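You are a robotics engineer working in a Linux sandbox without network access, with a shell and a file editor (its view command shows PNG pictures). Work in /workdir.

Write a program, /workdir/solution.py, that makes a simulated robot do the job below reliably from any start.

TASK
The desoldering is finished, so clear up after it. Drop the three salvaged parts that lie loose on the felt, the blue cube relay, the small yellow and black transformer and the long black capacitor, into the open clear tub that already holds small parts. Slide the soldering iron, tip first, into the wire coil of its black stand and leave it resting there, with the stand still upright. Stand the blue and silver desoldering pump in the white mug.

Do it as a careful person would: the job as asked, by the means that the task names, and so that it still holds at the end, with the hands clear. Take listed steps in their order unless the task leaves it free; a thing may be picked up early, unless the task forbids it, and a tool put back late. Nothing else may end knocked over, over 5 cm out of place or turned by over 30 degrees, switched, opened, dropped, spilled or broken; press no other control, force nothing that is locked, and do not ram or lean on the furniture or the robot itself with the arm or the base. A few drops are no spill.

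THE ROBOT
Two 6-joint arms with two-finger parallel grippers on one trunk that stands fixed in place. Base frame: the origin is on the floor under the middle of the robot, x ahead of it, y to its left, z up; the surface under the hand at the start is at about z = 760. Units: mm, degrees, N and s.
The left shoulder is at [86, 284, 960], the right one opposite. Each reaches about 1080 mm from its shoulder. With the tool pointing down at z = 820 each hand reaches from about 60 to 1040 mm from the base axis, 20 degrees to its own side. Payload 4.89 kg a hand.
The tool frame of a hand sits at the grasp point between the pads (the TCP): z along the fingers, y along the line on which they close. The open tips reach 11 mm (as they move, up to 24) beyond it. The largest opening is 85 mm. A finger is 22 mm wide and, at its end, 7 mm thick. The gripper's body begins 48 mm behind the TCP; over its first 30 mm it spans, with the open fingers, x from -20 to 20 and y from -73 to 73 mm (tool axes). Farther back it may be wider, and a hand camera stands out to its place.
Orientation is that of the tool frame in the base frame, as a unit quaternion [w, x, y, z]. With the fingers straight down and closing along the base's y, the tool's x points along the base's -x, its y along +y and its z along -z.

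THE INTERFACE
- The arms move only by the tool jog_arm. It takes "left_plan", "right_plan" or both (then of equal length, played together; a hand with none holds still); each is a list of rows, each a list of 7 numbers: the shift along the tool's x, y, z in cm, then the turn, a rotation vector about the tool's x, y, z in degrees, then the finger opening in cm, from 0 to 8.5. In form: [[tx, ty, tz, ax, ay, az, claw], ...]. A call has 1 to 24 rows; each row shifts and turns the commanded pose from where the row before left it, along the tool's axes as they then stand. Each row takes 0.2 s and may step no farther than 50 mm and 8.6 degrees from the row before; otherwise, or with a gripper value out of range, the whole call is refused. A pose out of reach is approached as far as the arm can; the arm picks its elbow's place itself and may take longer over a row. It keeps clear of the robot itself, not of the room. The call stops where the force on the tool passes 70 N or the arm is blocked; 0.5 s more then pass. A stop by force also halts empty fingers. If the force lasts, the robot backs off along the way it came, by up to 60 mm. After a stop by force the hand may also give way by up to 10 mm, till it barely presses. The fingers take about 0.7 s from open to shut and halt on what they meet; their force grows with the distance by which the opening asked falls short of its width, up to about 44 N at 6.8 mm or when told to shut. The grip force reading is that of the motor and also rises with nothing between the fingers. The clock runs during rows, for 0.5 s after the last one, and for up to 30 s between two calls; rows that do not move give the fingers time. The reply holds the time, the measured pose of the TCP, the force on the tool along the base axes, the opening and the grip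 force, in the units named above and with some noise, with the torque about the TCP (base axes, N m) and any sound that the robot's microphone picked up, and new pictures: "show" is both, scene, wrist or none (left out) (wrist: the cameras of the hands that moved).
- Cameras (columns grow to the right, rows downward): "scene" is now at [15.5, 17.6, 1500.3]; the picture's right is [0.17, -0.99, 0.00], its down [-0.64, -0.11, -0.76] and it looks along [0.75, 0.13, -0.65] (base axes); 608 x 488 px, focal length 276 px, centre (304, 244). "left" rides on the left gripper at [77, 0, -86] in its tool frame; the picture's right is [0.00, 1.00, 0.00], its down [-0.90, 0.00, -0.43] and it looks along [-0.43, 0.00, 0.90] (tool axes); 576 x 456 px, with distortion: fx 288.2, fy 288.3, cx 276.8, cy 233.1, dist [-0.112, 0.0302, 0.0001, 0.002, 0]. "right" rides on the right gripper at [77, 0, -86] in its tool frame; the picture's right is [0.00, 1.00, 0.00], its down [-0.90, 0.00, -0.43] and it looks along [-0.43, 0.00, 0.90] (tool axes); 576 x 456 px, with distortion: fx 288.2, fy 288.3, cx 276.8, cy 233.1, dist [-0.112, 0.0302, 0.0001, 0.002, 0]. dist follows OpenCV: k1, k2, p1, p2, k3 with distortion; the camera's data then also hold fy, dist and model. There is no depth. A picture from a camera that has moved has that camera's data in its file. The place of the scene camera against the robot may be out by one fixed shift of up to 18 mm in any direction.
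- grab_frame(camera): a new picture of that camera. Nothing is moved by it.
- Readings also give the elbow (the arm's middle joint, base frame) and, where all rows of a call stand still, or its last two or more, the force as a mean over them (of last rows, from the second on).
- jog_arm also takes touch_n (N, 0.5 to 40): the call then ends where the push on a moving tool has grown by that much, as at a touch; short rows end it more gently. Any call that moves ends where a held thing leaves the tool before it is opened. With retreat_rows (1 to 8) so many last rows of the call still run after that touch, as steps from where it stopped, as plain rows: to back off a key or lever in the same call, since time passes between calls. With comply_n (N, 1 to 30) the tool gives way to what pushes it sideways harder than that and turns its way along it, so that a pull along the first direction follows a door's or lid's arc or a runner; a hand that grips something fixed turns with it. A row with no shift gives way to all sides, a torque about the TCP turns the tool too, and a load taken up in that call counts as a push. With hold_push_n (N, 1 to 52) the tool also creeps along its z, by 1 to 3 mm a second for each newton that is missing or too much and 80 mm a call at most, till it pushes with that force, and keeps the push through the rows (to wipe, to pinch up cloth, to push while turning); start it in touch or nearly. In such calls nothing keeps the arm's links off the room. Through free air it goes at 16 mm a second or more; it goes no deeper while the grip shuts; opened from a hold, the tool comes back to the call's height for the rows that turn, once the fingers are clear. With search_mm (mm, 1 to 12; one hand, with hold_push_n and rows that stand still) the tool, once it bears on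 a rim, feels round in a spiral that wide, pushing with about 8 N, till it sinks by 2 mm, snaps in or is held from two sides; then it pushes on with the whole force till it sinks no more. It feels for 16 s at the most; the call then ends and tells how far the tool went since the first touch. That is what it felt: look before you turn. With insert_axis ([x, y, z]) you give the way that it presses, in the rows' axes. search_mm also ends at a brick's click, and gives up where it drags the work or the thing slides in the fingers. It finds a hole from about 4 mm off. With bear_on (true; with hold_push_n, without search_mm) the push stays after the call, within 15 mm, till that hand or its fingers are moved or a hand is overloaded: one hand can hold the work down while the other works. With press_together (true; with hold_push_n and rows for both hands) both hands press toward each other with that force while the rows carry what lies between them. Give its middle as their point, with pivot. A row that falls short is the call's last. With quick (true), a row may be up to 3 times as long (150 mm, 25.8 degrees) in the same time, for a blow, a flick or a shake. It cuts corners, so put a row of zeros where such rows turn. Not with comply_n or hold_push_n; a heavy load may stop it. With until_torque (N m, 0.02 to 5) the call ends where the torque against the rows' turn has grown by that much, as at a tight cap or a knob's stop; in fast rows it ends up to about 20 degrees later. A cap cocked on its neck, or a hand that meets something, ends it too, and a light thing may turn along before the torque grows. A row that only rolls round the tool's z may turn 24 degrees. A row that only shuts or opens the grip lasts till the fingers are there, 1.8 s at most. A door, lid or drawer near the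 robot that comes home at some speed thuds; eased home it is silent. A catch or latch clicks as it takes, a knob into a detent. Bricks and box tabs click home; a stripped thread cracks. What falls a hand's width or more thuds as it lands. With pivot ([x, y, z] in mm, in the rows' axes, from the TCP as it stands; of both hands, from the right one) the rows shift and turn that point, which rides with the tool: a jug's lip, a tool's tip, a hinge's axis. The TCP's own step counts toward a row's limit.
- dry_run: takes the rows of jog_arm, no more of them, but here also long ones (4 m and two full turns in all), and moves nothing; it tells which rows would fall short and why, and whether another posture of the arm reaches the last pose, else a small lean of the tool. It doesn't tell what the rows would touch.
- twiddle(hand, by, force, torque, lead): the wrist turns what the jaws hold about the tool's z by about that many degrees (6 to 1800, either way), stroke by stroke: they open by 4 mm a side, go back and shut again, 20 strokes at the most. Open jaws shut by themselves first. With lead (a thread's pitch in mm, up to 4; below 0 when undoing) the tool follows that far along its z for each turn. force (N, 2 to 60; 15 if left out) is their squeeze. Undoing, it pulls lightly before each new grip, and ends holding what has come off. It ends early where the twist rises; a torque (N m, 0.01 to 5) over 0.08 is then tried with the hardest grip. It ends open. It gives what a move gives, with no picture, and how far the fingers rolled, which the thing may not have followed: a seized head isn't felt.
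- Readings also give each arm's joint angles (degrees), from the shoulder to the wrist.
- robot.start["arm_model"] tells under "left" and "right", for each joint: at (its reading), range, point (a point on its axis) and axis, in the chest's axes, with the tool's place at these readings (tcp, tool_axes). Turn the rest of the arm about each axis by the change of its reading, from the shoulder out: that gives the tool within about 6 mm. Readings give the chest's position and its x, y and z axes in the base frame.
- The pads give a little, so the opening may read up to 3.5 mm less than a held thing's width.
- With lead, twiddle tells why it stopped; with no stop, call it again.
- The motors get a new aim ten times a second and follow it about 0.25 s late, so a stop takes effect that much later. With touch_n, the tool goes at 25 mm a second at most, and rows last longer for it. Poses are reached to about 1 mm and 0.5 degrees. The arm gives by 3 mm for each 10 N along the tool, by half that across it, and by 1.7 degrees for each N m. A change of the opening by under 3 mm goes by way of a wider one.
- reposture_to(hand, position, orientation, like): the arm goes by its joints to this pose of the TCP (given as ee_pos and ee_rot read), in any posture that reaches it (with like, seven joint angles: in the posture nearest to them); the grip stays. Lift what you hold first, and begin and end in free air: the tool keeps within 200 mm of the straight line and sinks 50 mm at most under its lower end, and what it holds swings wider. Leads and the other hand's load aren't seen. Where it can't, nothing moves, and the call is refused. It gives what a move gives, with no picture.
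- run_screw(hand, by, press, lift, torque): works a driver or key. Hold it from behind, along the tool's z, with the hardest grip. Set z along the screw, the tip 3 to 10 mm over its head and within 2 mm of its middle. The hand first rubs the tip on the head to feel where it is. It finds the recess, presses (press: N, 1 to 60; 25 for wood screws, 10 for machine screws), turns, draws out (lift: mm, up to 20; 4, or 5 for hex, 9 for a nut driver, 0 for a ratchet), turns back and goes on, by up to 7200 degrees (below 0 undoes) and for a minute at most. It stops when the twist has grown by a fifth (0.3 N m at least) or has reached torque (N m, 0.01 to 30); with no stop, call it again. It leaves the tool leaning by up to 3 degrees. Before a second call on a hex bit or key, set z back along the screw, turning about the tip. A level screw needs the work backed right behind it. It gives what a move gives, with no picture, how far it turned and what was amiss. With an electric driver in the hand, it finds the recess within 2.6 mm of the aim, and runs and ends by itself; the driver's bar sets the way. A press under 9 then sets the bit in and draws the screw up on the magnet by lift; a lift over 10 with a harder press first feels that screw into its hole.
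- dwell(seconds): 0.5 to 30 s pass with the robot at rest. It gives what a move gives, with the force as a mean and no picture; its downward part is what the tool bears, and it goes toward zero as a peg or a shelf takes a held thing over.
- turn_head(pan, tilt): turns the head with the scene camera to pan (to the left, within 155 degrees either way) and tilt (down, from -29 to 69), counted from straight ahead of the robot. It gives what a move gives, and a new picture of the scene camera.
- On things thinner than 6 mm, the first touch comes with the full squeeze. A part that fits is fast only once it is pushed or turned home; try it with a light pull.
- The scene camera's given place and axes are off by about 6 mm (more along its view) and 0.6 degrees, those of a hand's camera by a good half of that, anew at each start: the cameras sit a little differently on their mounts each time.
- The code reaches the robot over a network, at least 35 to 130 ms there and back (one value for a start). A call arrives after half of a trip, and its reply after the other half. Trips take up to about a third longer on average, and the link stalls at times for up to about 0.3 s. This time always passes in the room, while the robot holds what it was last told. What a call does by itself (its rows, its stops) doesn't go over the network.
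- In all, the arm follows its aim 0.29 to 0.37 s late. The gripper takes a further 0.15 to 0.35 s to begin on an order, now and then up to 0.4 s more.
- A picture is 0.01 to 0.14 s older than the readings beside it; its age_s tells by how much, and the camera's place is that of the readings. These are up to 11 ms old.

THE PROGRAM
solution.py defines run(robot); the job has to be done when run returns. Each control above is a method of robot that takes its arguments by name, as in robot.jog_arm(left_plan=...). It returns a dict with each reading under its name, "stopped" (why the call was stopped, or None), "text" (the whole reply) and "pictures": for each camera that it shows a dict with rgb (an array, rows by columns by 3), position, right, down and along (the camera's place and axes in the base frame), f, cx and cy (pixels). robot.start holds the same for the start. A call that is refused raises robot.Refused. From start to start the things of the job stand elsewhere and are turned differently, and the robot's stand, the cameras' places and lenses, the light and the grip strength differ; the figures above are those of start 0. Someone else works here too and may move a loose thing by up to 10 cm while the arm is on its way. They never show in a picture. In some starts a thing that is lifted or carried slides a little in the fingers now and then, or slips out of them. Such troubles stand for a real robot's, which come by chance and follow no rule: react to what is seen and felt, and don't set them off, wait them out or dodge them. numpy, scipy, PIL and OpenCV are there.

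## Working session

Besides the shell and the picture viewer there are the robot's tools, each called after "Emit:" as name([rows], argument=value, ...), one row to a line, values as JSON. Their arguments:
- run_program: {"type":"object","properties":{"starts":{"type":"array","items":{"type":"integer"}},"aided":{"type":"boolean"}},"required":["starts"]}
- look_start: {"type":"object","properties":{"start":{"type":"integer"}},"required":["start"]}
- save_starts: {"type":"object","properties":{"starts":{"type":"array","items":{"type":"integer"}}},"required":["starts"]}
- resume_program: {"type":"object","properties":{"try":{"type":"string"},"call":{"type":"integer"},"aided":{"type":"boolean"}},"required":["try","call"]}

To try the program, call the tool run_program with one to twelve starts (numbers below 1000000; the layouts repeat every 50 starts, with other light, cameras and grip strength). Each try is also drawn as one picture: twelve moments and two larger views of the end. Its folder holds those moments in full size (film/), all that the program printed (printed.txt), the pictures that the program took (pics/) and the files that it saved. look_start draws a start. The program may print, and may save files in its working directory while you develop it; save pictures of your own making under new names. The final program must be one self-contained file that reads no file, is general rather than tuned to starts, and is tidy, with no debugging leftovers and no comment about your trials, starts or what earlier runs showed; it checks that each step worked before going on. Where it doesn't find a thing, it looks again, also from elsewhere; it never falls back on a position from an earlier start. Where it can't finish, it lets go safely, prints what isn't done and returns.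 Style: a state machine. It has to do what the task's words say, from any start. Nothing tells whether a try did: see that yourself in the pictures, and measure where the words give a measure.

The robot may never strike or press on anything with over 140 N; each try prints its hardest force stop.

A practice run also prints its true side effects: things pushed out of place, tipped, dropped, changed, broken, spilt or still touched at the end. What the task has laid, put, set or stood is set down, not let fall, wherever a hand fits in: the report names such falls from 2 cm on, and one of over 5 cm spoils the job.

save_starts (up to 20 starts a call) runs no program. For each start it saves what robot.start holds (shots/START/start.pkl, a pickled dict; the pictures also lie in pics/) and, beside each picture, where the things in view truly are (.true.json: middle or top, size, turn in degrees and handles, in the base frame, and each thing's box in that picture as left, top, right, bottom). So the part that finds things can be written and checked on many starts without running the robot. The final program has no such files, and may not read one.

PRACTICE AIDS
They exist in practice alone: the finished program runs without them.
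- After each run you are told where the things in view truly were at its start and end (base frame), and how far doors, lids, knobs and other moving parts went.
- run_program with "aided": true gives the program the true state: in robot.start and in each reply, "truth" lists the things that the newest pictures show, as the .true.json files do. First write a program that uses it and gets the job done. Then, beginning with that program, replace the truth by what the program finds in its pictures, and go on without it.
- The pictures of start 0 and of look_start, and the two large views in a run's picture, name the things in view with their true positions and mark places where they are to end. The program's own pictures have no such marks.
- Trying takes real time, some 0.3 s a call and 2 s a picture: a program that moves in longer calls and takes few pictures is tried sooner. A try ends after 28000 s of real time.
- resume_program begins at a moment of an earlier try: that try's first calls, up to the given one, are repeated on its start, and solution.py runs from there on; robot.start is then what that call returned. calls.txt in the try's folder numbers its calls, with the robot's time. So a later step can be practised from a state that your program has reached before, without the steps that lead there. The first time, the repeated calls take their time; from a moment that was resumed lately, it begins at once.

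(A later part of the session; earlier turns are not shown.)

```bash
cd /workdir; cat src/g_chores.py
```

```text
# ---------------------------------------------------------------- the chores

def pinch(point, R, width, opening):
    """The tool pose, turned like R, that closes on a point with the fingertips just off the felt."""
    tips = TABLE + 2.0 + 11.0 * abs(R[2, 0]) + (opening / 2 + 6.0) * abs(R[2, 1])
    return shift(*point) @ R @ shift(z=(point[2] - tips) / -R[2, 2] - finger_reach(width))


class Chore:
    """One thing and its target. Each kind of chore gives these figures:

    width, narrowest, opening, loosen: the fingers' gap on the thing, its least, the gap before it, the play after it
    choices, lift, step_over: how many grips to weigh, the first rise, the rise of fingertips that met something
    stops: the distances from the seat at which to look again on the way in
    beyond, touch, slack: how far past the seat to feel, with what force, and how far short of it will do
    spread: the distance from the target's middle within which the thing may lie in it
    """
    touch = 2.2

    def passage(self, seat, way_out, place):
        """The tool's poses before, at and after the seat in a target at `place`."""
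        return [shift(*self.stops[0] * way_out) @ seat, seat, self.retreat(seat, way_out)]

    def arrived(self, short, met):
        """Whether the thing is in its target, this far short of the seat and having met something or not."""
        return short < self.slack

    def over_target(self, places):
        """Whether the thing was last known to be at or over its target."""
        offset = apply(places[self.thing], self.thing.middle) - places[self.target][:3, 3]
        return np.hypot(*offset[:2]) < self.spread


class PartChore(Chore):
    """A loose part goes into the tub, to its own side of it if there is room."""
    target, spread, lift, loosen, step_over = TUB, 50.0, 60.0, 8.0, 3.0
    stops, slack, beyond, choices = (70.0,), 25.0, 0.0, 1

    def __init__(self, thing, width, turns, rolls, side):
        self.thing, self.text, self.turns, self.rolls = thing, f'the {thing.name} into the tub', turns, rolls
        self.width, self.narrowest, self.opening = width, width - 6, width + 16
        self.spots = ((0, 12 * heading(side)), (8, np.zeros(3)))
        self.leans = [((abs(pitch) + abs(roll)) / 3, downward(yaw, pitch, roll))
                      for yaw, pitch, roll in box(range(0, 360, 20), range(-36, 37, 12), (0, -12, 12, -24, 24))]

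    def grips(self, T):
        """Pairs (cost, tool pose) for taking the thing where it lies."""
        point = apply(T, self.thing.middle)
        return [(max(pitch / 3, -pitch / 1.5) + abs(skew) + 1.5 * abs(roll),
                 pinch(point, downward(yaw_of(T) + yaw + skew, pitch, roll), self.width, self.opening))
                for yaw, skew, pitch, roll in box(self.turns, range(-30, 31, 10), range(-24, 49, 8), self.rolls)]

    def seats(self, place, hold):
        """Triples (cost, tool pose at the end, way out) for bringing the thing to a target at `place`."""
        back = shift(*-apply(hold, self.thing.middle))
        return [(cost + extra + (height - 27) * 1.2,
                 shift(*place[:3, 3] + spot + height * UP + (62 - height) * R[:3, 2] * (1, 1, 0)) @ R @ back,
                 unit(UP - R[:3, 2]))
                for cost, R in self.leans for extra, spot in self.spots for height in (27, 36, 46)]

    def retreat(self, seat, way_out):
        return shift(*self.stops[0] * way_out) @ seat


class RodChore(Chore):
    """A long tool is taken from above, with the fingers slanted towards its front end."""
    opening, spread, lift, loosen, step_over, choices = 36.0, 160.0, 110.0, 20.0, 5.0, 20

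    def grips(self, T):
        grips = []
        for cost, station, most in self.stations:
            point = apply(T, (station, 0, 0))
            grips += [(cost + (most - slant) / 3, pinch(point, downward(yaw_of(T) + 180, slant), self.width, 0))
                      for slant in range(most, -16, -12)]
            grips += [(cost + 14 + (most - slant) / 3, pinch(point, downward(yaw_of(T), -slant), self.width, 0))
                      for slant in (24, 12, 0, -12)]
        return grips

    def retreat(self, seat, way_out):
        return seat @ shift(z=-60)


class IronChore(RodChore):
    """The iron's seat is where its grip meets the collar; from there it is worked home, up to its white ring."""
    thing, target, text = IRON, STAND, 'the soldering iron into its stand'
    width, narrowest, stations = 18.5, 14.0, ((0, 132, 42), (3, 120, 42), (3, 145, 42))
    DEPTH, HOME, SAG, TWIST = 68.0, 17.0, 8.0, 12.0
    stops, slack, beyond, touch = (DEPTH + 24, 24.0), 12.0, 4.0, 1.5

    def seats(self, place, hold):
        """The grip is a close fit, and slides in freely at these angles about its axis."""
        coil = place @ COIL
        return [(abs(roll) / 6, coil @ shift(-self.DEPTH) @ turn(x=roll) @ inverse(hold), coil[:3, 0])
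                for roll in (-67.5, -22.5, 22.5, 67.5)]

    def passage(self, seat, way_out, place):
        coil, home = place @ COIL, shift(*-self.HOME * way_out) @ seat
        twisted = [coil @ turn(x=angle) @ inverse(coil) @ seat for angle in (-self.TWIST, self.TWIST)]
        return super().passage(seat, way_out, place) + [home, self.eased(seat, place), *twisted]

    def wiggles(self):
        """Runs of poses in the iron's own frame: at first still, then on a spiral with a growing twist."""
        k = np.maximum(np.arange(-5, 151), 0)
        radii, twists = 0.27 * np.sqrt(k), np.clip(k / 8 - 3, 0, self.TWIST) * np.sin(k * np.pi / 8)
        poses = [shift(0, r * np.cos(7 * r), r * np.sin(7 * r)) @ turn(x=a) for r, a in zip(radii, twists)]
        return list(np.reshape(poses, (-1, 6, 4, 4)))

    def eased(self, tool, place):
        """Short of home the iron has play in the coil, and falling through it would tip the light stand over."""
        edge = place @ COIL @ shift(z=-10)
        return edge @ shift(1, 0, -2) @ turn(y=self.SAG) @ inverse(edge) @ tool

    def rests(self, place):
        """Poses in which the thing may rest in a target at `place`."""
        return [place @ COIL @ shift(z=-sag / 4) @ turn(y=sag) @ shift(-self.DEPTH - sunk)
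                for sunk, sag in ((self.HOME, 2), (self.HOME / 2, 3), (0, self.SAG / 2), (0, self.SAG))]


class PumpChore(RodChore):
    """The pump is stood on its nozzle, close to leaning on the mug's rim."""
    thing, target, text = PUMP, MUG, 'the desoldering pump into the mug'
    width, narrowest, stations = 21.0, 6.0, ((0, 176, 54), (16, 121, 24))
    FLOOR, LEAN = 8.0, 12.0
    stops, slack, beyond = (112.0,), 12.0, 7.0

    def seats(self, place, hold):
        return [(abs(roll) / 6, place @ shift(z=self.FLOOR) @ turn(z=yaw) @ turn(y=self.LEAN - 90) @ turn(x=roll)
                 @ inverse(hold), UP) for yaw in range(0, 360, 15) for roll in (0, -40, 40)]

    def arrived(self, short, met):
        return met and short < self.slack

    def rests(self, place):
        """Poses in which the thing may rest in a target at `place`."""
        return [place @ turn(z=yaw) @ shift(24 - 87 * np.tan(np.radians(lean)), 0, self.FLOOR) @ turn(y=lean - 90)
                for lean in (12, 19, 26, 32) for yaw in range(0, 360, 12)]


class AsideChore(PumpChore):
    """A pump that lies on the iron's cord would roll away as the cord rises, so it is first laid beside it."""
    text = 'the desoldering pump off the cord'
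```

```bash
cd /workdir; cat src/h_job.py
```

```text
# ---------------------------------------------------------------- the state machine

class Job:
    """Each state is a method that does one step, checks it and returns the next state.

    The job:     begin -> choose -> (a chore -> choose) ... -> inspect -> choose -> finish
    A chore:     overlook -> approach -> grasp [-> hoist] -> carry -> align -> lower [-> work_in] -> release -> verify
    Making way:  overlook -> approach -> grasp -> set_aside -> set_down
    A setback:   [back_out ->] recover -> relocate, set_down, choose or finish
    """
    HOVER, TRIES = 85.0, 7
    TIGHTEST = -5.0  # The room's model has more than this to spare; it is used up only as a last resort.

    def __init__(self, robot):
        self.robot, self.body = robot, Body(robot)
        self.bench = Bench(self.body)
        self.chores = [PartChore(RELAY, 16.0, (0, 90, 180, 270), (0, -8, 8, -16, 16), 0),
                       PartChore(TRANSFORMER, 15.0, (0, 90, 180, 270), (0, -8, 8), 120),
                       PartChore(CAPACITOR, 12.5, (0, 180), (0, -8, 8), 240), IronChore(), PumpChore()]
        self.done, self.setbacks, self.inspected = set(), collections.Counter(), False
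        self.chore, self.hand, self.watchers, self.failed_grips = self.chores[0], 'left', [], []
        self.grip = self.hold = self.seat = self.way_out = None

    def run(self):
        state = self.begin
        while state:
            try:
                state = state()
            except (Trouble, self.robot.Refused) as trouble:
                print(f'{state.__name__}: {trouble}')
                state = None if state == self.finish else self.recover

    # -- planning

    def best_seat(self, hand, hold):
        """The best (cost, tool pose, way out) at the target for a thing held like this, or None."""
        chore, place = self.chore, self.bench.places[self.chore.target]
        seats = chore.seats(place, hold)
        poses = [chore.passage(T, out, place) for _, T, out in seats]
        best = self.body.rank(hand, [seat[0] for seat in seats], poses, self.TIGHTEST,
                              opening=chore.width + chore.loosen, load=NOTHING, ignore=chore.thing, parked=True)
        return next(((cost, *seats[k][1:]) for cost, k in best), None)

    def entrance(self):
        """Choose the seat for the thing in the hand, and return the tool pose before it."""
        seat = self.best_seat(self.hand, self.hold)
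        if not seat:
            raise Trouble(f'no room at the {self.chore.target.name}')
        _, self.seat, self.way_out = seat
        return self.drawn(self.seat, self.chore.stops[0])

    def best_grip(self):
        """The best (hand, tool pose) for taking the thing, with its target in mind."""
        chore = self.chore
        place = self.bench.places[chore.thing]
        costs, grips = zip(*chore.grips(place))
        costs = costs + 80 * self.bench.clutter(chore.thing, grips, chore.width, chore.opening)
        for failed in self.failed_grips:
            costs += [15 * (sum(gap(G, failed)) < 20) for G in grips]
        poses = [[G @ shift(z=-self.HOVER), G, shift(z=chore.lift) @ G] for G in grips]
        options, how = [], dict(opening=chore.opening, ignore=chore.thing, parked=True)
        for hand in HANDS:
            across = max(-SIDE[hand] * place[1, 3] - 150, 0) / 20
            for cost, k in self.body.rank(hand, costs + across, poses, self.TIGHTEST, chore.choices, pads=False, **how):
                seat = self.best_seat(hand, inverse(grips[k]) @ place)
                if seat:
                    options.append((cost + seat[0], hand, k, shift(*chore.stops[0] * seat[2]) @ seat[1]))
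        options.sort(key=lambda option: option[0])
        for detours, (_, hand, k, goal) in itertools.product((0, 300), options):
            load = moved(inverse(grips[k]) @ place, chore.thing.balls)
            if self.body.route(hand, goal, poses[k][2], detours, load=load, **how):
                return hand, grips[k]
        raise Trouble(f'no room to take the {chore.thing.name}')

    # -- what is in the hand

    def holding(self):
        return self.hold is not None and self.body.width(self.hand) > self.chore.narrowest

    def check_hold(self):
        if not self.holding():
            raise Trouble(f'the {self.chore.thing.name} is not in the hand')

    def set_hold(self, hold):
        self.hold = hold
        body, thing = self.body, self.chore.thing
        for carried, balls in ((body.load, thing.balls), (body.cord_ends, thing.cord_ends)):
            carried[self.hand] = NOTHING if hold is None else moved(hold, balls)

    def measure_hold(self, views):
        """Take from the pictures how a long tool lies in the fingers now; a thin grip is off its axis."""
        chore = self.chore
        views = [view.without(self.bench.places[chore.target], chore.target.solids) for view in views]
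        off = (chore.width - self.body.width(self.hand)) / 2
        offsets = (-off, off) if off > 2 else [0]
        self.set_hold(chore.thing.in_fingers(views, self.body.tool(self.hand), self.hold, offsets))

    def let_go(self):
        """Open the fingers just clear of the thing, and remember where it left them."""
        body, hand = self.body, self.hand
        if self.hold is not None:
            self.bench.places[self.chore.thing] = body.tool(hand) @ self.hold
        self.set_hold(None)
        body.set_claw(hand, max(body.width(hand), self.chore.width) + self.chore.loosen)

    def lay_down(self):
        """Lower the thing until it bears on something, and leave it there."""
        body, hand = self.body, self.hand
        height = lowest(moved(body.tool(hand), body.load[hand])) - TABLE
        body.slide(hand, shift(z=-height - 4) @ body.tool(hand), 4, touch_n=3)
        self.let_go()
        body.slide(hand, body.tool(hand) @ shift(z=-60))

    def short(self):
        """How far the tool is from the seat, along the way in."""
        return dot(self.body.tool(self.hand)[:3, 3] - self.seat[:3, 3], self.way_out)

    def drawn(self, T, short):
        """A tool pose, slid along the way in until it is this far from the seat."""
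        return shift(*(short - dot(T[:3, 3] - self.seat[:3, 3], self.way_out)) * self.way_out) @ T

    # -- checks by eye

    def watch(self):
        """New views from the watching cameras, without the fingers that work."""
        body, hand = self.body, self.hand
        fingers = finger_solids(body.width(hand))
        return [body.look(watcher).without(body.tool(hand), fingers) for watcher in self.watchers]

    def line_up(self, stop):
        """Look at the target and the thing, and correct until they are in line. False if that takes a new plan."""
        body, chore, hand = self.body, self.chore, self.hand
        for _ in range(4):
            views = self.watch()
            self.check_hold()
            if isinstance(chore, RodChore):
                self.measure_hold(views)
            views = [view.without(body.tool(hand) @ self.hold, chore.thing.solids) for view in views]
            in_view = chore.target.showing(views, self.bench.places[chore.target])
            if in_view and not self.bench.update(chore.target, views):
                return False
            _, self.seat, self.way_out = min(chore.seats(self.bench.places[chore.target], self.hold),
                                             key=lambda seat: sum(gap(seat[1], self.seat)))
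            goal = self.drawn(self.seat, stop)
            distance, angle = gap(body.tool(hand), goal)
            if distance > 25 or angle > 15:
                return False
            body.settle(hand, goal)
            if distance < 5 and angle < 3 or chore.target is TUB:
                return True
        return False

    def resting(self, views):
        """Whether the views show the target upright, and the thing in it or else gone from the felt."""
        chore, thing = self.chore, self.chore.thing
        if not self.bench.update(chore.target, views):
            return False
        place = self.bench.places[chore.target]
        if chore.target is TUB:
            return not self.bench.search(thing, views, around(place[:3, 3], 200), strictness=1.5)
        expected = max(chore.rests(place), key=lambda T: thing.quality(views, T, alone=False))
        T = thing.fit_free(views, expected)
        if thing.quality(views, T, alone=False) < 0.45 or gap(T, expected)[0] > 25:
            return False
        self.bench.note(thing, T)
        return True

    def confirmed(self):
        """Whether the thing is seen to rest in its target, from one side or another."""
        return any(map(self.resting, self.bench.glances(self.chore.target, [self.hand, OTHER[self.hand]])))

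    # -- states

    def begin(self):
        for hand in HANDS:
            T = self.body.tool(hand)
            self.body.slide(hand, shift(z=max(HIGH - T[2, 3], 1)) @ T, 36)
        self.bench.survey()
        if {IRON, PUMP} <= self.bench.sure and self.bench.on_cord(PUMP):
            self.chores.insert(len(PARTS), AsideChore())
        return self.choose

    def choose(self):
        if not self.bench.views:
            return self.begin
        left = [c for c in self.chores if c not in self.done and self.setbacks[c] < self.TRIES]
        if not left:
            return self.finish if self.inspected else self.inspect
        self.chore = left[0]
        return self.overlook if {self.chore.thing, self.chore.target} <= self.bench.sure else self.relocate

    def overlook(self):
        """Look down on the thing's place, to see that nothing has been put in the hand's way."""
        self.hand, _ = self.best_grip()
        self.bench.review(next(self.bench.glances(self.chore.thing, [self.hand]), []))
        return self.approach

    def approach(self):
        """Hover over the thing, and follow it until the view from there agrees with the plan."""
        body, chore = self.body, self.chore
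        for looks in range(6):
            hand, self.grip = self.best_grip()
            hover = self.grip @ shift(z=-self.HOVER)
            distance, angle = gap(body.tool(hand), hover)
            if looks and hand == self.hand and distance < 25 and angle < 25:
                body.slide(hand, hover)
                return self.grasp
            self.hand = hand
            body.park(OTHER[hand])
            body.set_claw(hand, chore.opening)
            body.travel(hand, hover)
            views = [self.bench.look(hand)]
            self.bench.review(views)
            if not self.bench.update(chore.thing, views):
                raise Trouble(f'the {chore.thing.name} is no longer there')
        raise Trouble(f'the {chore.thing.name} does not stay in one place')

    def grasp(self):
        """Close in by eye. What the fingertips meet in the last millimetres lies flat, and they close above it."""
        body, chore, hand = self.body, self.chore, self.hand
        place = self.bench.places[chore.thing]
        hold = inverse(self.grip) @ place
        for height, options in ((32, {}), (0, dict(step=5, touch_n=4))):
            goal = place @ inverse(hold) @ shift(z=-height)
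            met = body.slide(hand, goal, **options)
            if met and gap(body.tool(hand), goal)[0] > 6:
                raise Trouble(f'the fingers met something on the way to the {chore.thing.name}')
            seen = self.bench.nearby(chore.thing, body.look(hand), place)
            if seen is not None:
                place = seen if gap(seen, place)[1] < 5 else pose(seen[:3, 3], place[:3, :3])  # No room to turn here.
            elif height:
                raise Trouble(f'the {chore.thing.name} has moved')
        body.settle(hand, shift(z=chore.step_over if met else 0) @ place @ inverse(hold))
        body.set_claw(hand, 0)
        if not chore.narrowest < body.width(hand) < chore.width + 8:
            raise Trouble(f'the fingers did not close on the {chore.thing.name}')
        self.set_hold(inverse(body.tool(hand)) @ place)
        self.bench.take(chore.thing)
        if body.slide(hand, shift(z=chore.lift) @ body.tool(hand)):
            raise Trouble(f'the {chore.thing.name} did not come up')
        self.check_hold()
        return {AsideChore: self.set_aside, IronChore: self.hoist}.get(type(chore), self.carry)

    def set_aside(self):
        self.chores.remove(self.chore)
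        self.bench.places[self.chore.thing] = self.bench.aside(self.chore.thing)
        return self.set_down

    def hoist(self):
        """Cross the bench high up, so that the cord passes over the small things and does not sweep them along."""
        for T, height in ((self.body.tool(self.hand), 440), (self.entrance(), 380)):
            self.body.soar(self.hand, T, height)
            self.check_hold()
        return self.carry

    def carry(self):
        """Bring the thing before its target."""
        self.body.park(OTHER[self.hand])
        self.body.travel(self.hand, self.entrance(), 24)
        self.check_hold()
        return self.align

    def align(self):
        """Have the free hand watch a long tool from the side, and line the thing up before its target."""
        body, chore, hand = self.body, self.chore, self.hand
        self.watchers = [hand]
        if isinstance(chore, RodChore):
            across, point = self.seat[:3, 1], (body.tool(hand) @ self.hold)[:3, 3] - 20 * self.way_out
            body.reserved[hand] = chore.passage(self.seat, self.way_out, self.bench.places[chore.target])
            sides, all_round = np.array([across, -across]) - 0.7 * UP, ring(1, -0.8, 12)
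            if any(body.gaze(OTHER[hand], point, sights, distance)
                   for sights, distance in ((sides, 170), (sides, 240), (all_round, 300), (all_round, 390))):
                self.watchers.append(OTHER[hand])
            body.reserved[hand] = []
        if not self.line_up(chore.stops[0]):
            raise Trouble(f'the {chore.thing.name} is not in line with the {chore.target.name}')
        return self.lower

    def lower(self):
        """Go in, looking again on the way where the fit is close, and the last bit by feel."""
        body, chore, hand = self.body, self.chore, self.hand
        for stop in chore.stops[1:]:
            if body.slide(hand, self.drawn(self.seat, stop), 5, touch_n=3) or not self.line_up(stop):
                return self.back_out
        body.slide(hand, self.drawn(self.seat, 14), 5, touch_n=3)
        met = body.slide(hand, self.drawn(self.seat, -chore.beyond), 1.2, touch_n=chore.touch)
        self.check_hold()
        if not chore.arrived(self.short(), met):
            return self.back_out
        return self.work_in if chore.target is STAND else self.release

    def work_in(self):
        """Press the iron in lightly, and wiggle it ever more widely wherever it does not sink."""
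        body, chore, hand = self.body, self.chore, self.hand
        centre, wiggles = body.tool(hand), chore.wiggles()
        while wiggles and self.short() > -chore.HOME - 8:
            before = self.short()
            poses = self.drawn(centre, before) @ self.hold @ wiggles.pop(0) @ inverse(self.hold)
            body.jog(hand, [body.tool(hand), *poses], hold_push_n=2.0, insert_axis=(-self.hold[:3, 0]).tolist())
            self.check_hold()
            if self.short() < before - 1.0:
                centre, wiggles = body.tool(hand), chore.wiggles()
            elif self.short() < 4 - chore.HOME:
                return self.release
        if wiggles or self.short() > 4:
            return self.back_out
        if self.short() > -6:
            body.slide(hand, chore.eased(self.drawn(centre, self.short()), self.bench.places[STAND]), 4)
        return self.release

    def back_out(self):
        self.check_hold()
        self.body.slide(self.hand, self.drawn(self.body.tool(self.hand), self.chore.stops[0]), 5)
        raise Trouble(f'the {self.chore.thing.name} did not come to bear in the {self.chore.target.name}')

    def release(self):
        body, chore, hand = self.body, self.chore, self.hand
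        self.let_go()
        if isinstance(chore, RodChore):
            body.room.put(chore.thing, self.bench.places[chore.thing])
        if body.slide(hand, chore.retreat(body.tool(hand), self.way_out)):
            raise Trouble(f'the hand did not come clear of the {chore.thing.name}')
        return self.verify

    def verify(self):
        """Look at the thing in its target. A hand beside the iron rises clear of the cord before it turns."""
        views = self.watch()
        if self.chore.thing is IRON:
            self.body.park(OTHER[self.hand])
            self.body.soar(self.hand, self.body.tool(self.hand), 400)
        if not self.resting(views) and not self.confirmed():
            raise Trouble(f'the {self.chore.thing.name} is not seen in the {self.chore.target.name}')
        self.done.add(self.chore)
        return self.choose

    def recover(self):
        """Count the setback. Go on with what is in the hand, or free the hand and doubt the thing's place."""
        body, chore, hand = self.body, self.chore, self.hand
        self.setbacks[chore] += 1
        body.reserved[hand] = []
        self.failed_grips += [self.grip] if self.grip is not None else []
        if self.setbacks[chore] > self.TRIES + 2:
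            return self.finish
        if self.holding():
            self.bench.sure.discard(chore.target)
            afresh = self.setbacks[chore] % 4 == 0 or self.setbacks[chore] >= self.TRIES
            return self.set_down if afresh or isinstance(chore, AsideChore) else self.relocate
        self.let_go()
        if body.judge(hand, [body.tool(hand)])[0] < 40:
            body.slide(hand, body.tool(hand) @ shift(z=-60))
        self.bench.lose(chore.thing)
        return self.choose

    def relocate(self):
        """Look again for whichever of the thing and its target is in doubt."""
        chore, bench, hands = self.chore, self.bench, [self.hand, OTHER[self.hand]]
        bench.locate(chore.target, hands[::-1] if self.holding() else hands)
        if self.holding():
            return self.carry
        if chore.thing in bench.places and chore.over_target(bench.places) and self.confirmed():
            self.done.add(chore)
            return self.choose
        bench.locate(chore.thing, hands)
        return self.overlook

    def set_down(self):
        """Put the thing at its place on the felt, or below the hand if there is no way there."""
        self.body.park(OTHER[self.hand])
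        self.body.visit(self.hand, [shift(z=50) @ self.bench.places[self.chore.thing] @ inverse(self.hold)], 24)
        self.lay_down()
        self.bench.update(self.chore.thing, [self.bench.look(self.hand)])
        return self.choose

    def inspect(self):
        """A last look at the long tools, which later work may have disturbed."""
        self.inspected = True
        for self.chore in [c for c in self.chores if c in self.done and isinstance(c, RodChore)]:
            if not self.confirmed():
                self.done.remove(self.chore)
                self.bench.sure.discard(self.chore.thing)
        return self.choose

    def finish(self):
        for chore in self.chores:
            if chore not in self.done:
                print('Not done:', chore.text)
        if self.holding():
            self.lay_down()
        for hand in HANDS:
            self.body.park(hand)
        return None


def run(robot):
    Job(robot).run()
```

```bash
cd /workdir; cat src/a_base.py src/b_arm.py
```

```text
"""Clear up after desoldering: parts into the tub, iron into its stand, pump into the mug.

The hand cameras survey the bench and are calibrated on the felt's pattern. Each thing is found
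by laying a model of its shape and colours over the pictures, and is looked at again just
before it is touched. A model of the arms keeps every move clear of what was seen. Units: mm,
degrees and N.
"""
import collections
import copy
import itertools

import cv2
import numpy as np
from scipy import ndimage
from scipy.optimize import least_squares
from scipy.spatial.transform import Rotation

TABLE = 760.0
HIGH = 1185.0
HANDS = ('left', 'right')
OTHER = dict(left='right', right='left')
SIDE = dict(left=1, right=-1)
UP = np.array([0.0, 0.0, 1.0])
NOTHING = np.zeros((0, 4))


class Trouble(Exception):
    """A step did not work out."""


# ---------------------------------------------------------------- geometry

def unit(v):
    v = np.asarray(v, float)
    return v / np.maximum(np.linalg.norm(v, axis=-1, keepdims=True), 1e-9)


def dot(a, b):
    return (a * b).sum(-1)


def heading(degrees):
    return np.array([np.cos(np.radians(degrees)), np.sin(np.radians(degrees)), 0.0])


def pose(position=(0, 0, 0), rotation=np.eye(3)):
    T = np.eye(4)
    T[:3, :3], T[:3, 3] = rotation, position
    return T


def shift(x=0.0, y=0.0, z=0.0):
    return pose((x, y, z))


def turn(x=0.0, y=0.0, z=0.0):
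    """The pose that only turns, by this rotation vector."""
    return pose(rotation=Rotation.from_rotvec([x, y, z], degrees=True).as_matrix())


def apply(T, points):
    return np.asarray(points, float) @ T[:3, :3].T + T[:3, 3]


def inverse(T):
    return pose(-T[:3, :3].T @ T[:3, 3], T[:3, :3].T)


def yaw_of(T):
    return float(np.degrees(np.arctan2(T[1, 0], T[0, 0])))


def gap(A, B):
    """Distance and angle between two poses."""
    cosine = (np.trace(A[:3, :3].T @ B[:3, :3]) - 1) / 2
    return np.linalg.norm(A[:3, 3] - B[:3, 3]), np.degrees(np.arccos(np.clip(cosine, -1, 1)))


def between(A, B, step=10.0, angle=3.0):
    """Poses on the straight way from A to B, with both ends."""
    distance, degrees = gap(A, B)
    t = np.linspace(0, 1, int(max(distance / step, degrees / angle)) + 2)[:, None]
    spin = Rotation.from_matrix(A[:3, :3].T @ B[:3, :3]).as_rotvec()
    T = np.tile(np.eye(4), (len(t), 1, 1))
    T[:, :3, :3] = A[:3, :3] @ Rotation.from_rotvec(spin * t).as_matrix()
    T[:, :3, 3] = A[:3, 3] + t * (B[:3, 3] - A[:3, 3])
    return T


def downward(yaw, pitch=0.0, roll=0.0):
    """Fingers down with the camera towards `yaw`; pitch swings them towards the camera's side."""
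    return turn(z=yaw) @ turn(x=180) @ turn(y=pitch) @ turn(x=roll)


def ring(radius, z=0.0, count=24):
    a = np.linspace(0, 2 * np.pi, count, endpoint=False)
    return np.column_stack([radius * np.cos(a), radius * np.sin(a), np.full(count, float(z))])


def box(*ranges):
    return np.array(list(itertools.product(*ranges)), float)


def beads(a, b, radius, count):
    """Balls (x, y, z, radius) strung from a to b."""
    return np.column_stack([np.linspace(a, b, count), np.broadcast_to(radius, count)])


def moved(T, balls):
    return np.column_stack([apply(T, balls[:, :3]), balls[:, 3]])


def lowest(balls):
    return np.min(balls[:, 2] - balls[:, 3])


def nearness(balls, others):
    """For each of the balls, the free space to the nearest of the others."""
    a, b = balls[..., :3], others[:, :3]
    square = dot(a, a)[..., None] + dot(b, b) - 2 * a @ b.T
    return (np.sqrt(np.maximum(square, 0)) - others[:, 3]).min(-1) - balls[..., 3]


def floor_grid(x0, x1, y0, y1, z, step):
    X, Y = np.meshgrid(np.arange(x0, x1, step), np.arange(y0, y1, step), indexing='ij')
    return np.stack([X, Y, np.full(X.shape, z)], -1).astype(np.float32)


# ---------------------------------------------------------------- the arms and their room

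def finger_reach(opening):
    """How far the fingertips stand beyond the TCP."""
    return np.sqrt(57.5 ** 2 - (opening / 2 - 5.7) ** 2) - 33.0


def finger_balls(opening):
    y, z = opening / 2 + 4, finger_reach(opening)
    return np.array([(x, s * y, z - back, 4.5) for s in (1, -1) for x in (-7, 7) for back in (4, 16)])


def finger_solids(opening):
    """The fingers and their links, as convex solids in the tool frame."""
    y, z = opening / 2, finger_reach(opening)
    finger = [box((-12, 12), (y, y + 8), (z, z - 38)),
              np.vstack([box((-12, 12), (y + 2, y + 13), [z - 35]), box((-18, 18), (y + 2, y + 31), [z - 49]),
                         box((-18, 18), (6, 70), [-70])])]
    return [points * (1, s, 1) for s in (1, -1) for points in finger]


def hand_balls(opening):
    """The gripper behind its pads, its plug and its camera, as balls in the tool frame."""
    y, z = opening / 2, finger_reach(opening)
    half = [(6, y + 7, z - 31, 7), (-6, y + 7, z - 31, 7), (0, y + 17, z - 47, 15), (8, y / 2 + 8, -48, 12),
            (-8, y / 2 + 8, -48, 12), (7, y / 2 + 32, -48, 14), (-7, y / 2 + 32, -48, 14), (0, 50, -68, 19),
            (0, 22, -84, 28)]
    middle = [(0, 0, -108, 40), (0, 0, -138, 42), (-36, 0, -97, 23), (-36, 0, -121, 23),
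              (78, 0, -95, 25), (52, 0, -112, 24)]
    return np.array(half + [(a, -b, c, r) for a, b, c, r in half] + middle, float)


def hanging(ends):
    """Balls for the room that cords may take as they arch from these ends down to the bench."""
    return np.array([(x, y, z, 75 + (top - z) / 4) for x, y, top in ends[:, :3]
                     for z in np.arange(top - 45, TABLE + 40, -45)]).reshape(-1, 4)


class Arm:
    """Kinematics of one arm; the right one is the mirror image of the left."""
    FOOT = np.array([60.0, 420.0, 960.0])
    UPPER, FORE, INSET, WRIST, TOOL = 425.0, 392.0, 134.0, 100.0, 242.0
    LOW = np.array([-110, -70, 14, -55, 22, -168])
    HIGH = np.array([110, 100, 150, 255, 158, 168])

    def __init__(self, hand):
        self.mirror = np.array([1.0, 1.0 if hand == 'left' else -1.0, 1.0])

    @staticmethod
    def plane(azimuth):
        c, s = np.cos(azimuth), np.sin(azimuth)
        return np.stack([c, s, 0 * c], -1), np.stack([-s, c, 0 * c], -1)

    def joints(self, T):
        """Joint angles for tool poses; NaN where a pose is out of reach."""
        x, z = T[..., :3, 0] * self.mirror, T[..., :3, 2] * self.mirror
        wrist = T[..., :3, 3] * self.mirror - self.TOOL * z - self.FOOT
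        with np.errstate(invalid='ignore'):
            azimuth = (np.arctan2(wrist[..., 1], wrist[..., 0])
                       + np.arcsin(self.INSET / np.hypot(wrist[..., 0], wrist[..., 1])))
            ahead, out = self.plane(azimuth)
            link = unit(np.cross(z, out))
            end = wrist - self.WRIST * link
            u, v = dot(end, ahead), end[..., 2]
            elbow = np.arccos((u * u + v * v - self.UPPER ** 2 - self.FORE ** 2) / (2 * self.UPPER * self.FORE))
            shoulder = np.arctan2(u, v) - np.arctan2(self.FORE * np.sin(elbow),
                                                     self.UPPER + self.FORE * np.cos(elbow))
            bend = shoulder + elbow - np.arctan2(dot(link, ahead), link[..., 2]) + np.pi / 2
            q = np.degrees(np.stack([-azimuth, shoulder, elbow, bend, np.arccos(np.clip(-dot(z, out), -1, 1)),
                                     np.arctan2(dot(np.cross(link, x), z), -dot(link, x))], -1))
            q[..., 3] = (q[..., 3] + 76) % 360 - 76
        return q

    def slack(self, q):
        """Degrees left to the nearest joint limit."""
        return np.nan_to_num(np.minimum(q - self.LOW, self.HIGH - q).min(-1), nan=-99.0)

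    def forward(self, q):
        """Tool poses and the balls of the arm's links for rows of joint angles."""
        q = np.radians(q)
        ahead, out = self.plane(-q[:, 0])

        def along(angle):
            return np.sin(angle)[:, None] * ahead + np.cos(angle)[:, None] * UP

        elbow = self.FOOT + self.UPPER * along(q[:, 1])
        end = elbow + self.FORE * along(q[:, 1] + q[:, 2])
        link = along(q[:, 1] + q[:, 2] - q[:, 3] + np.pi / 2)
        wrist = end - self.INSET * out + self.WRIST * link
        z = -np.cos(q[:, 4:5]) * out + np.sin(q[:, 4:5]) * np.cross(out, link)
        x = -np.cos(q[:, 5:]) * link + np.sin(q[:, 5:]) * np.cross(z, link)
        T = np.tile(np.eye(4), (len(q), 1, 1))
        T[:, :3, 0], T[:, :3, 2] = x * self.mirror, z * self.mirror
        T[:, :3, 1] = np.cross(T[:, :3, 2], T[:, :3, 0])
        T[:, :3, 3] = (wrist + self.TOOL * z) * self.mirror
        bones = [(self.FOOT - 138 * out, elbow - 138 * out, 58, 7), (elbow - 170 * out, elbow + 20 * out, 62, 3),
                 (elbow - 7 * out, end - 7 * out, 45, 10), (end + 28 * out, end - 130 * out, 45, 5),
                 (wrist - 130 * link, wrist + 5 * link, 45, 4), (wrist - 30 * z, wrist + 80 * z, 44, 4)]
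        centres = np.concatenate([np.linspace(a, b, n, axis=1) for a, b, _, n in bones], 1) * self.mirror
        radii = np.concatenate([np.full(n, r) for _, _, r, n in bones])
        return T, np.dstack([centres, np.broadcast_to(radii, centres.shape[:2])])


class Room:
    """What the arms must keep clear of: a height map of the bench, and balls for known things."""
    X0, X1, Y0, Y1, CELL, TALLEST = 200.0, 1240.0, -900.0, 900.0, 8.0, 392.0

    def __init__(self):
        self.field = None
        self.things, self.cords = {}, {}

    def carve(self, views):
        """Wherever a camera sees felt, the way to it is free; all else on the bench may be solid."""
        self.cells = floor_grid(self.X0, self.X1, self.Y0, self.Y1, TABLE, self.CELL)
        self.height = np.full(self.cells.shape[:2], self.TALLEST)
        bare = [view.grade('bare') for view in views]
        for level in np.arange(232.0, -1, -self.CELL):
            for view, image in zip(views, bare):
                self.height[view.sample(image, self.cells + level * UP) > 0.9] = level
        felt = (from_above(views, ['bare'], self.cells)[0] > 0.8).sum((1, 2))
        bench = np.flatnonzero(felt > 0.35 * felt.max())
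        self.height[:bench[0] + 2] = self.height[bench[-1] - 1:] = 0
        unknown = self.height == self.TALLEST
        self.height[unknown] = 64
        tall = ndimage.binary_opening(unknown, np.ones((5, 5)))
        self.height[ndimage.binary_dilation(tall, np.ones((5, 5)))] = self.TALLEST
        self.measure(self.things.values())

    def put(self, thing, T):
        """Let balls stand for a thing at T."""
        self.things[thing], self.cords[thing] = moved(T, thing.balls), hanging(moved(T, thing.cord_ends))
        self.measure([self.things[thing]])

    def take(self, thing):
        self.things[thing] = self.cords[thing] = NOTHING

    def measure(self, things):
        """The distance from each place to the height map, once the blur of these things is taken out of it."""
        for x, y, z, radius in itertools.chain(*things):
            near = np.hypot(self.cells[..., 0] - x, self.cells[..., 1] - y) < radius + 12 + (z - TABLE) / 4
            self.height[near & (self.height < self.TALLEST)] = 0
        levels = np.arange(0.0, self.TALLEST + 200, self.CELL)
        square = np.full((*self.height.shape, len(levels)), 1e6, np.float32)
        for top in np.unique(self.height[self.height >= 24]):
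            beside = np.float32(ndimage.distance_transform_edt(self.height < top) * self.CELL)
            above = np.float32(np.maximum(levels - top + self.CELL, 0))
            np.minimum(square, beside[..., None] ** 2 + above ** 2, out=square)
        self.field = np.sqrt(square) - self.CELL / 2

    def known(self, ignore=None):
        """The balls of all known things but one."""
        return np.vstack([balls for thing, balls in self.things.items() if thing is not ignore] + [NOTHING])

    def clearance(self, balls, others, ignore=None):
        """The free space around each of these balls, with further balls in the room and one thing left out."""
        centres = balls[..., :3]
        if self.field is None:
            room = centres[..., 2] - TABLE - self.TALLEST
            room[centres[..., 0] < self.X0] = 200.0
        else:
            index = (centres - (self.X0, self.Y0, TABLE)) / self.CELL
            room = ndimage.map_coordinates(self.field, np.moveaxis(index, -1, 0), order=1, mode='nearest')
        others = np.vstack([self.known(ignore), *self.cords.values(), others])
        return np.minimum(room - balls[..., 3], nearness(balls, others))
```

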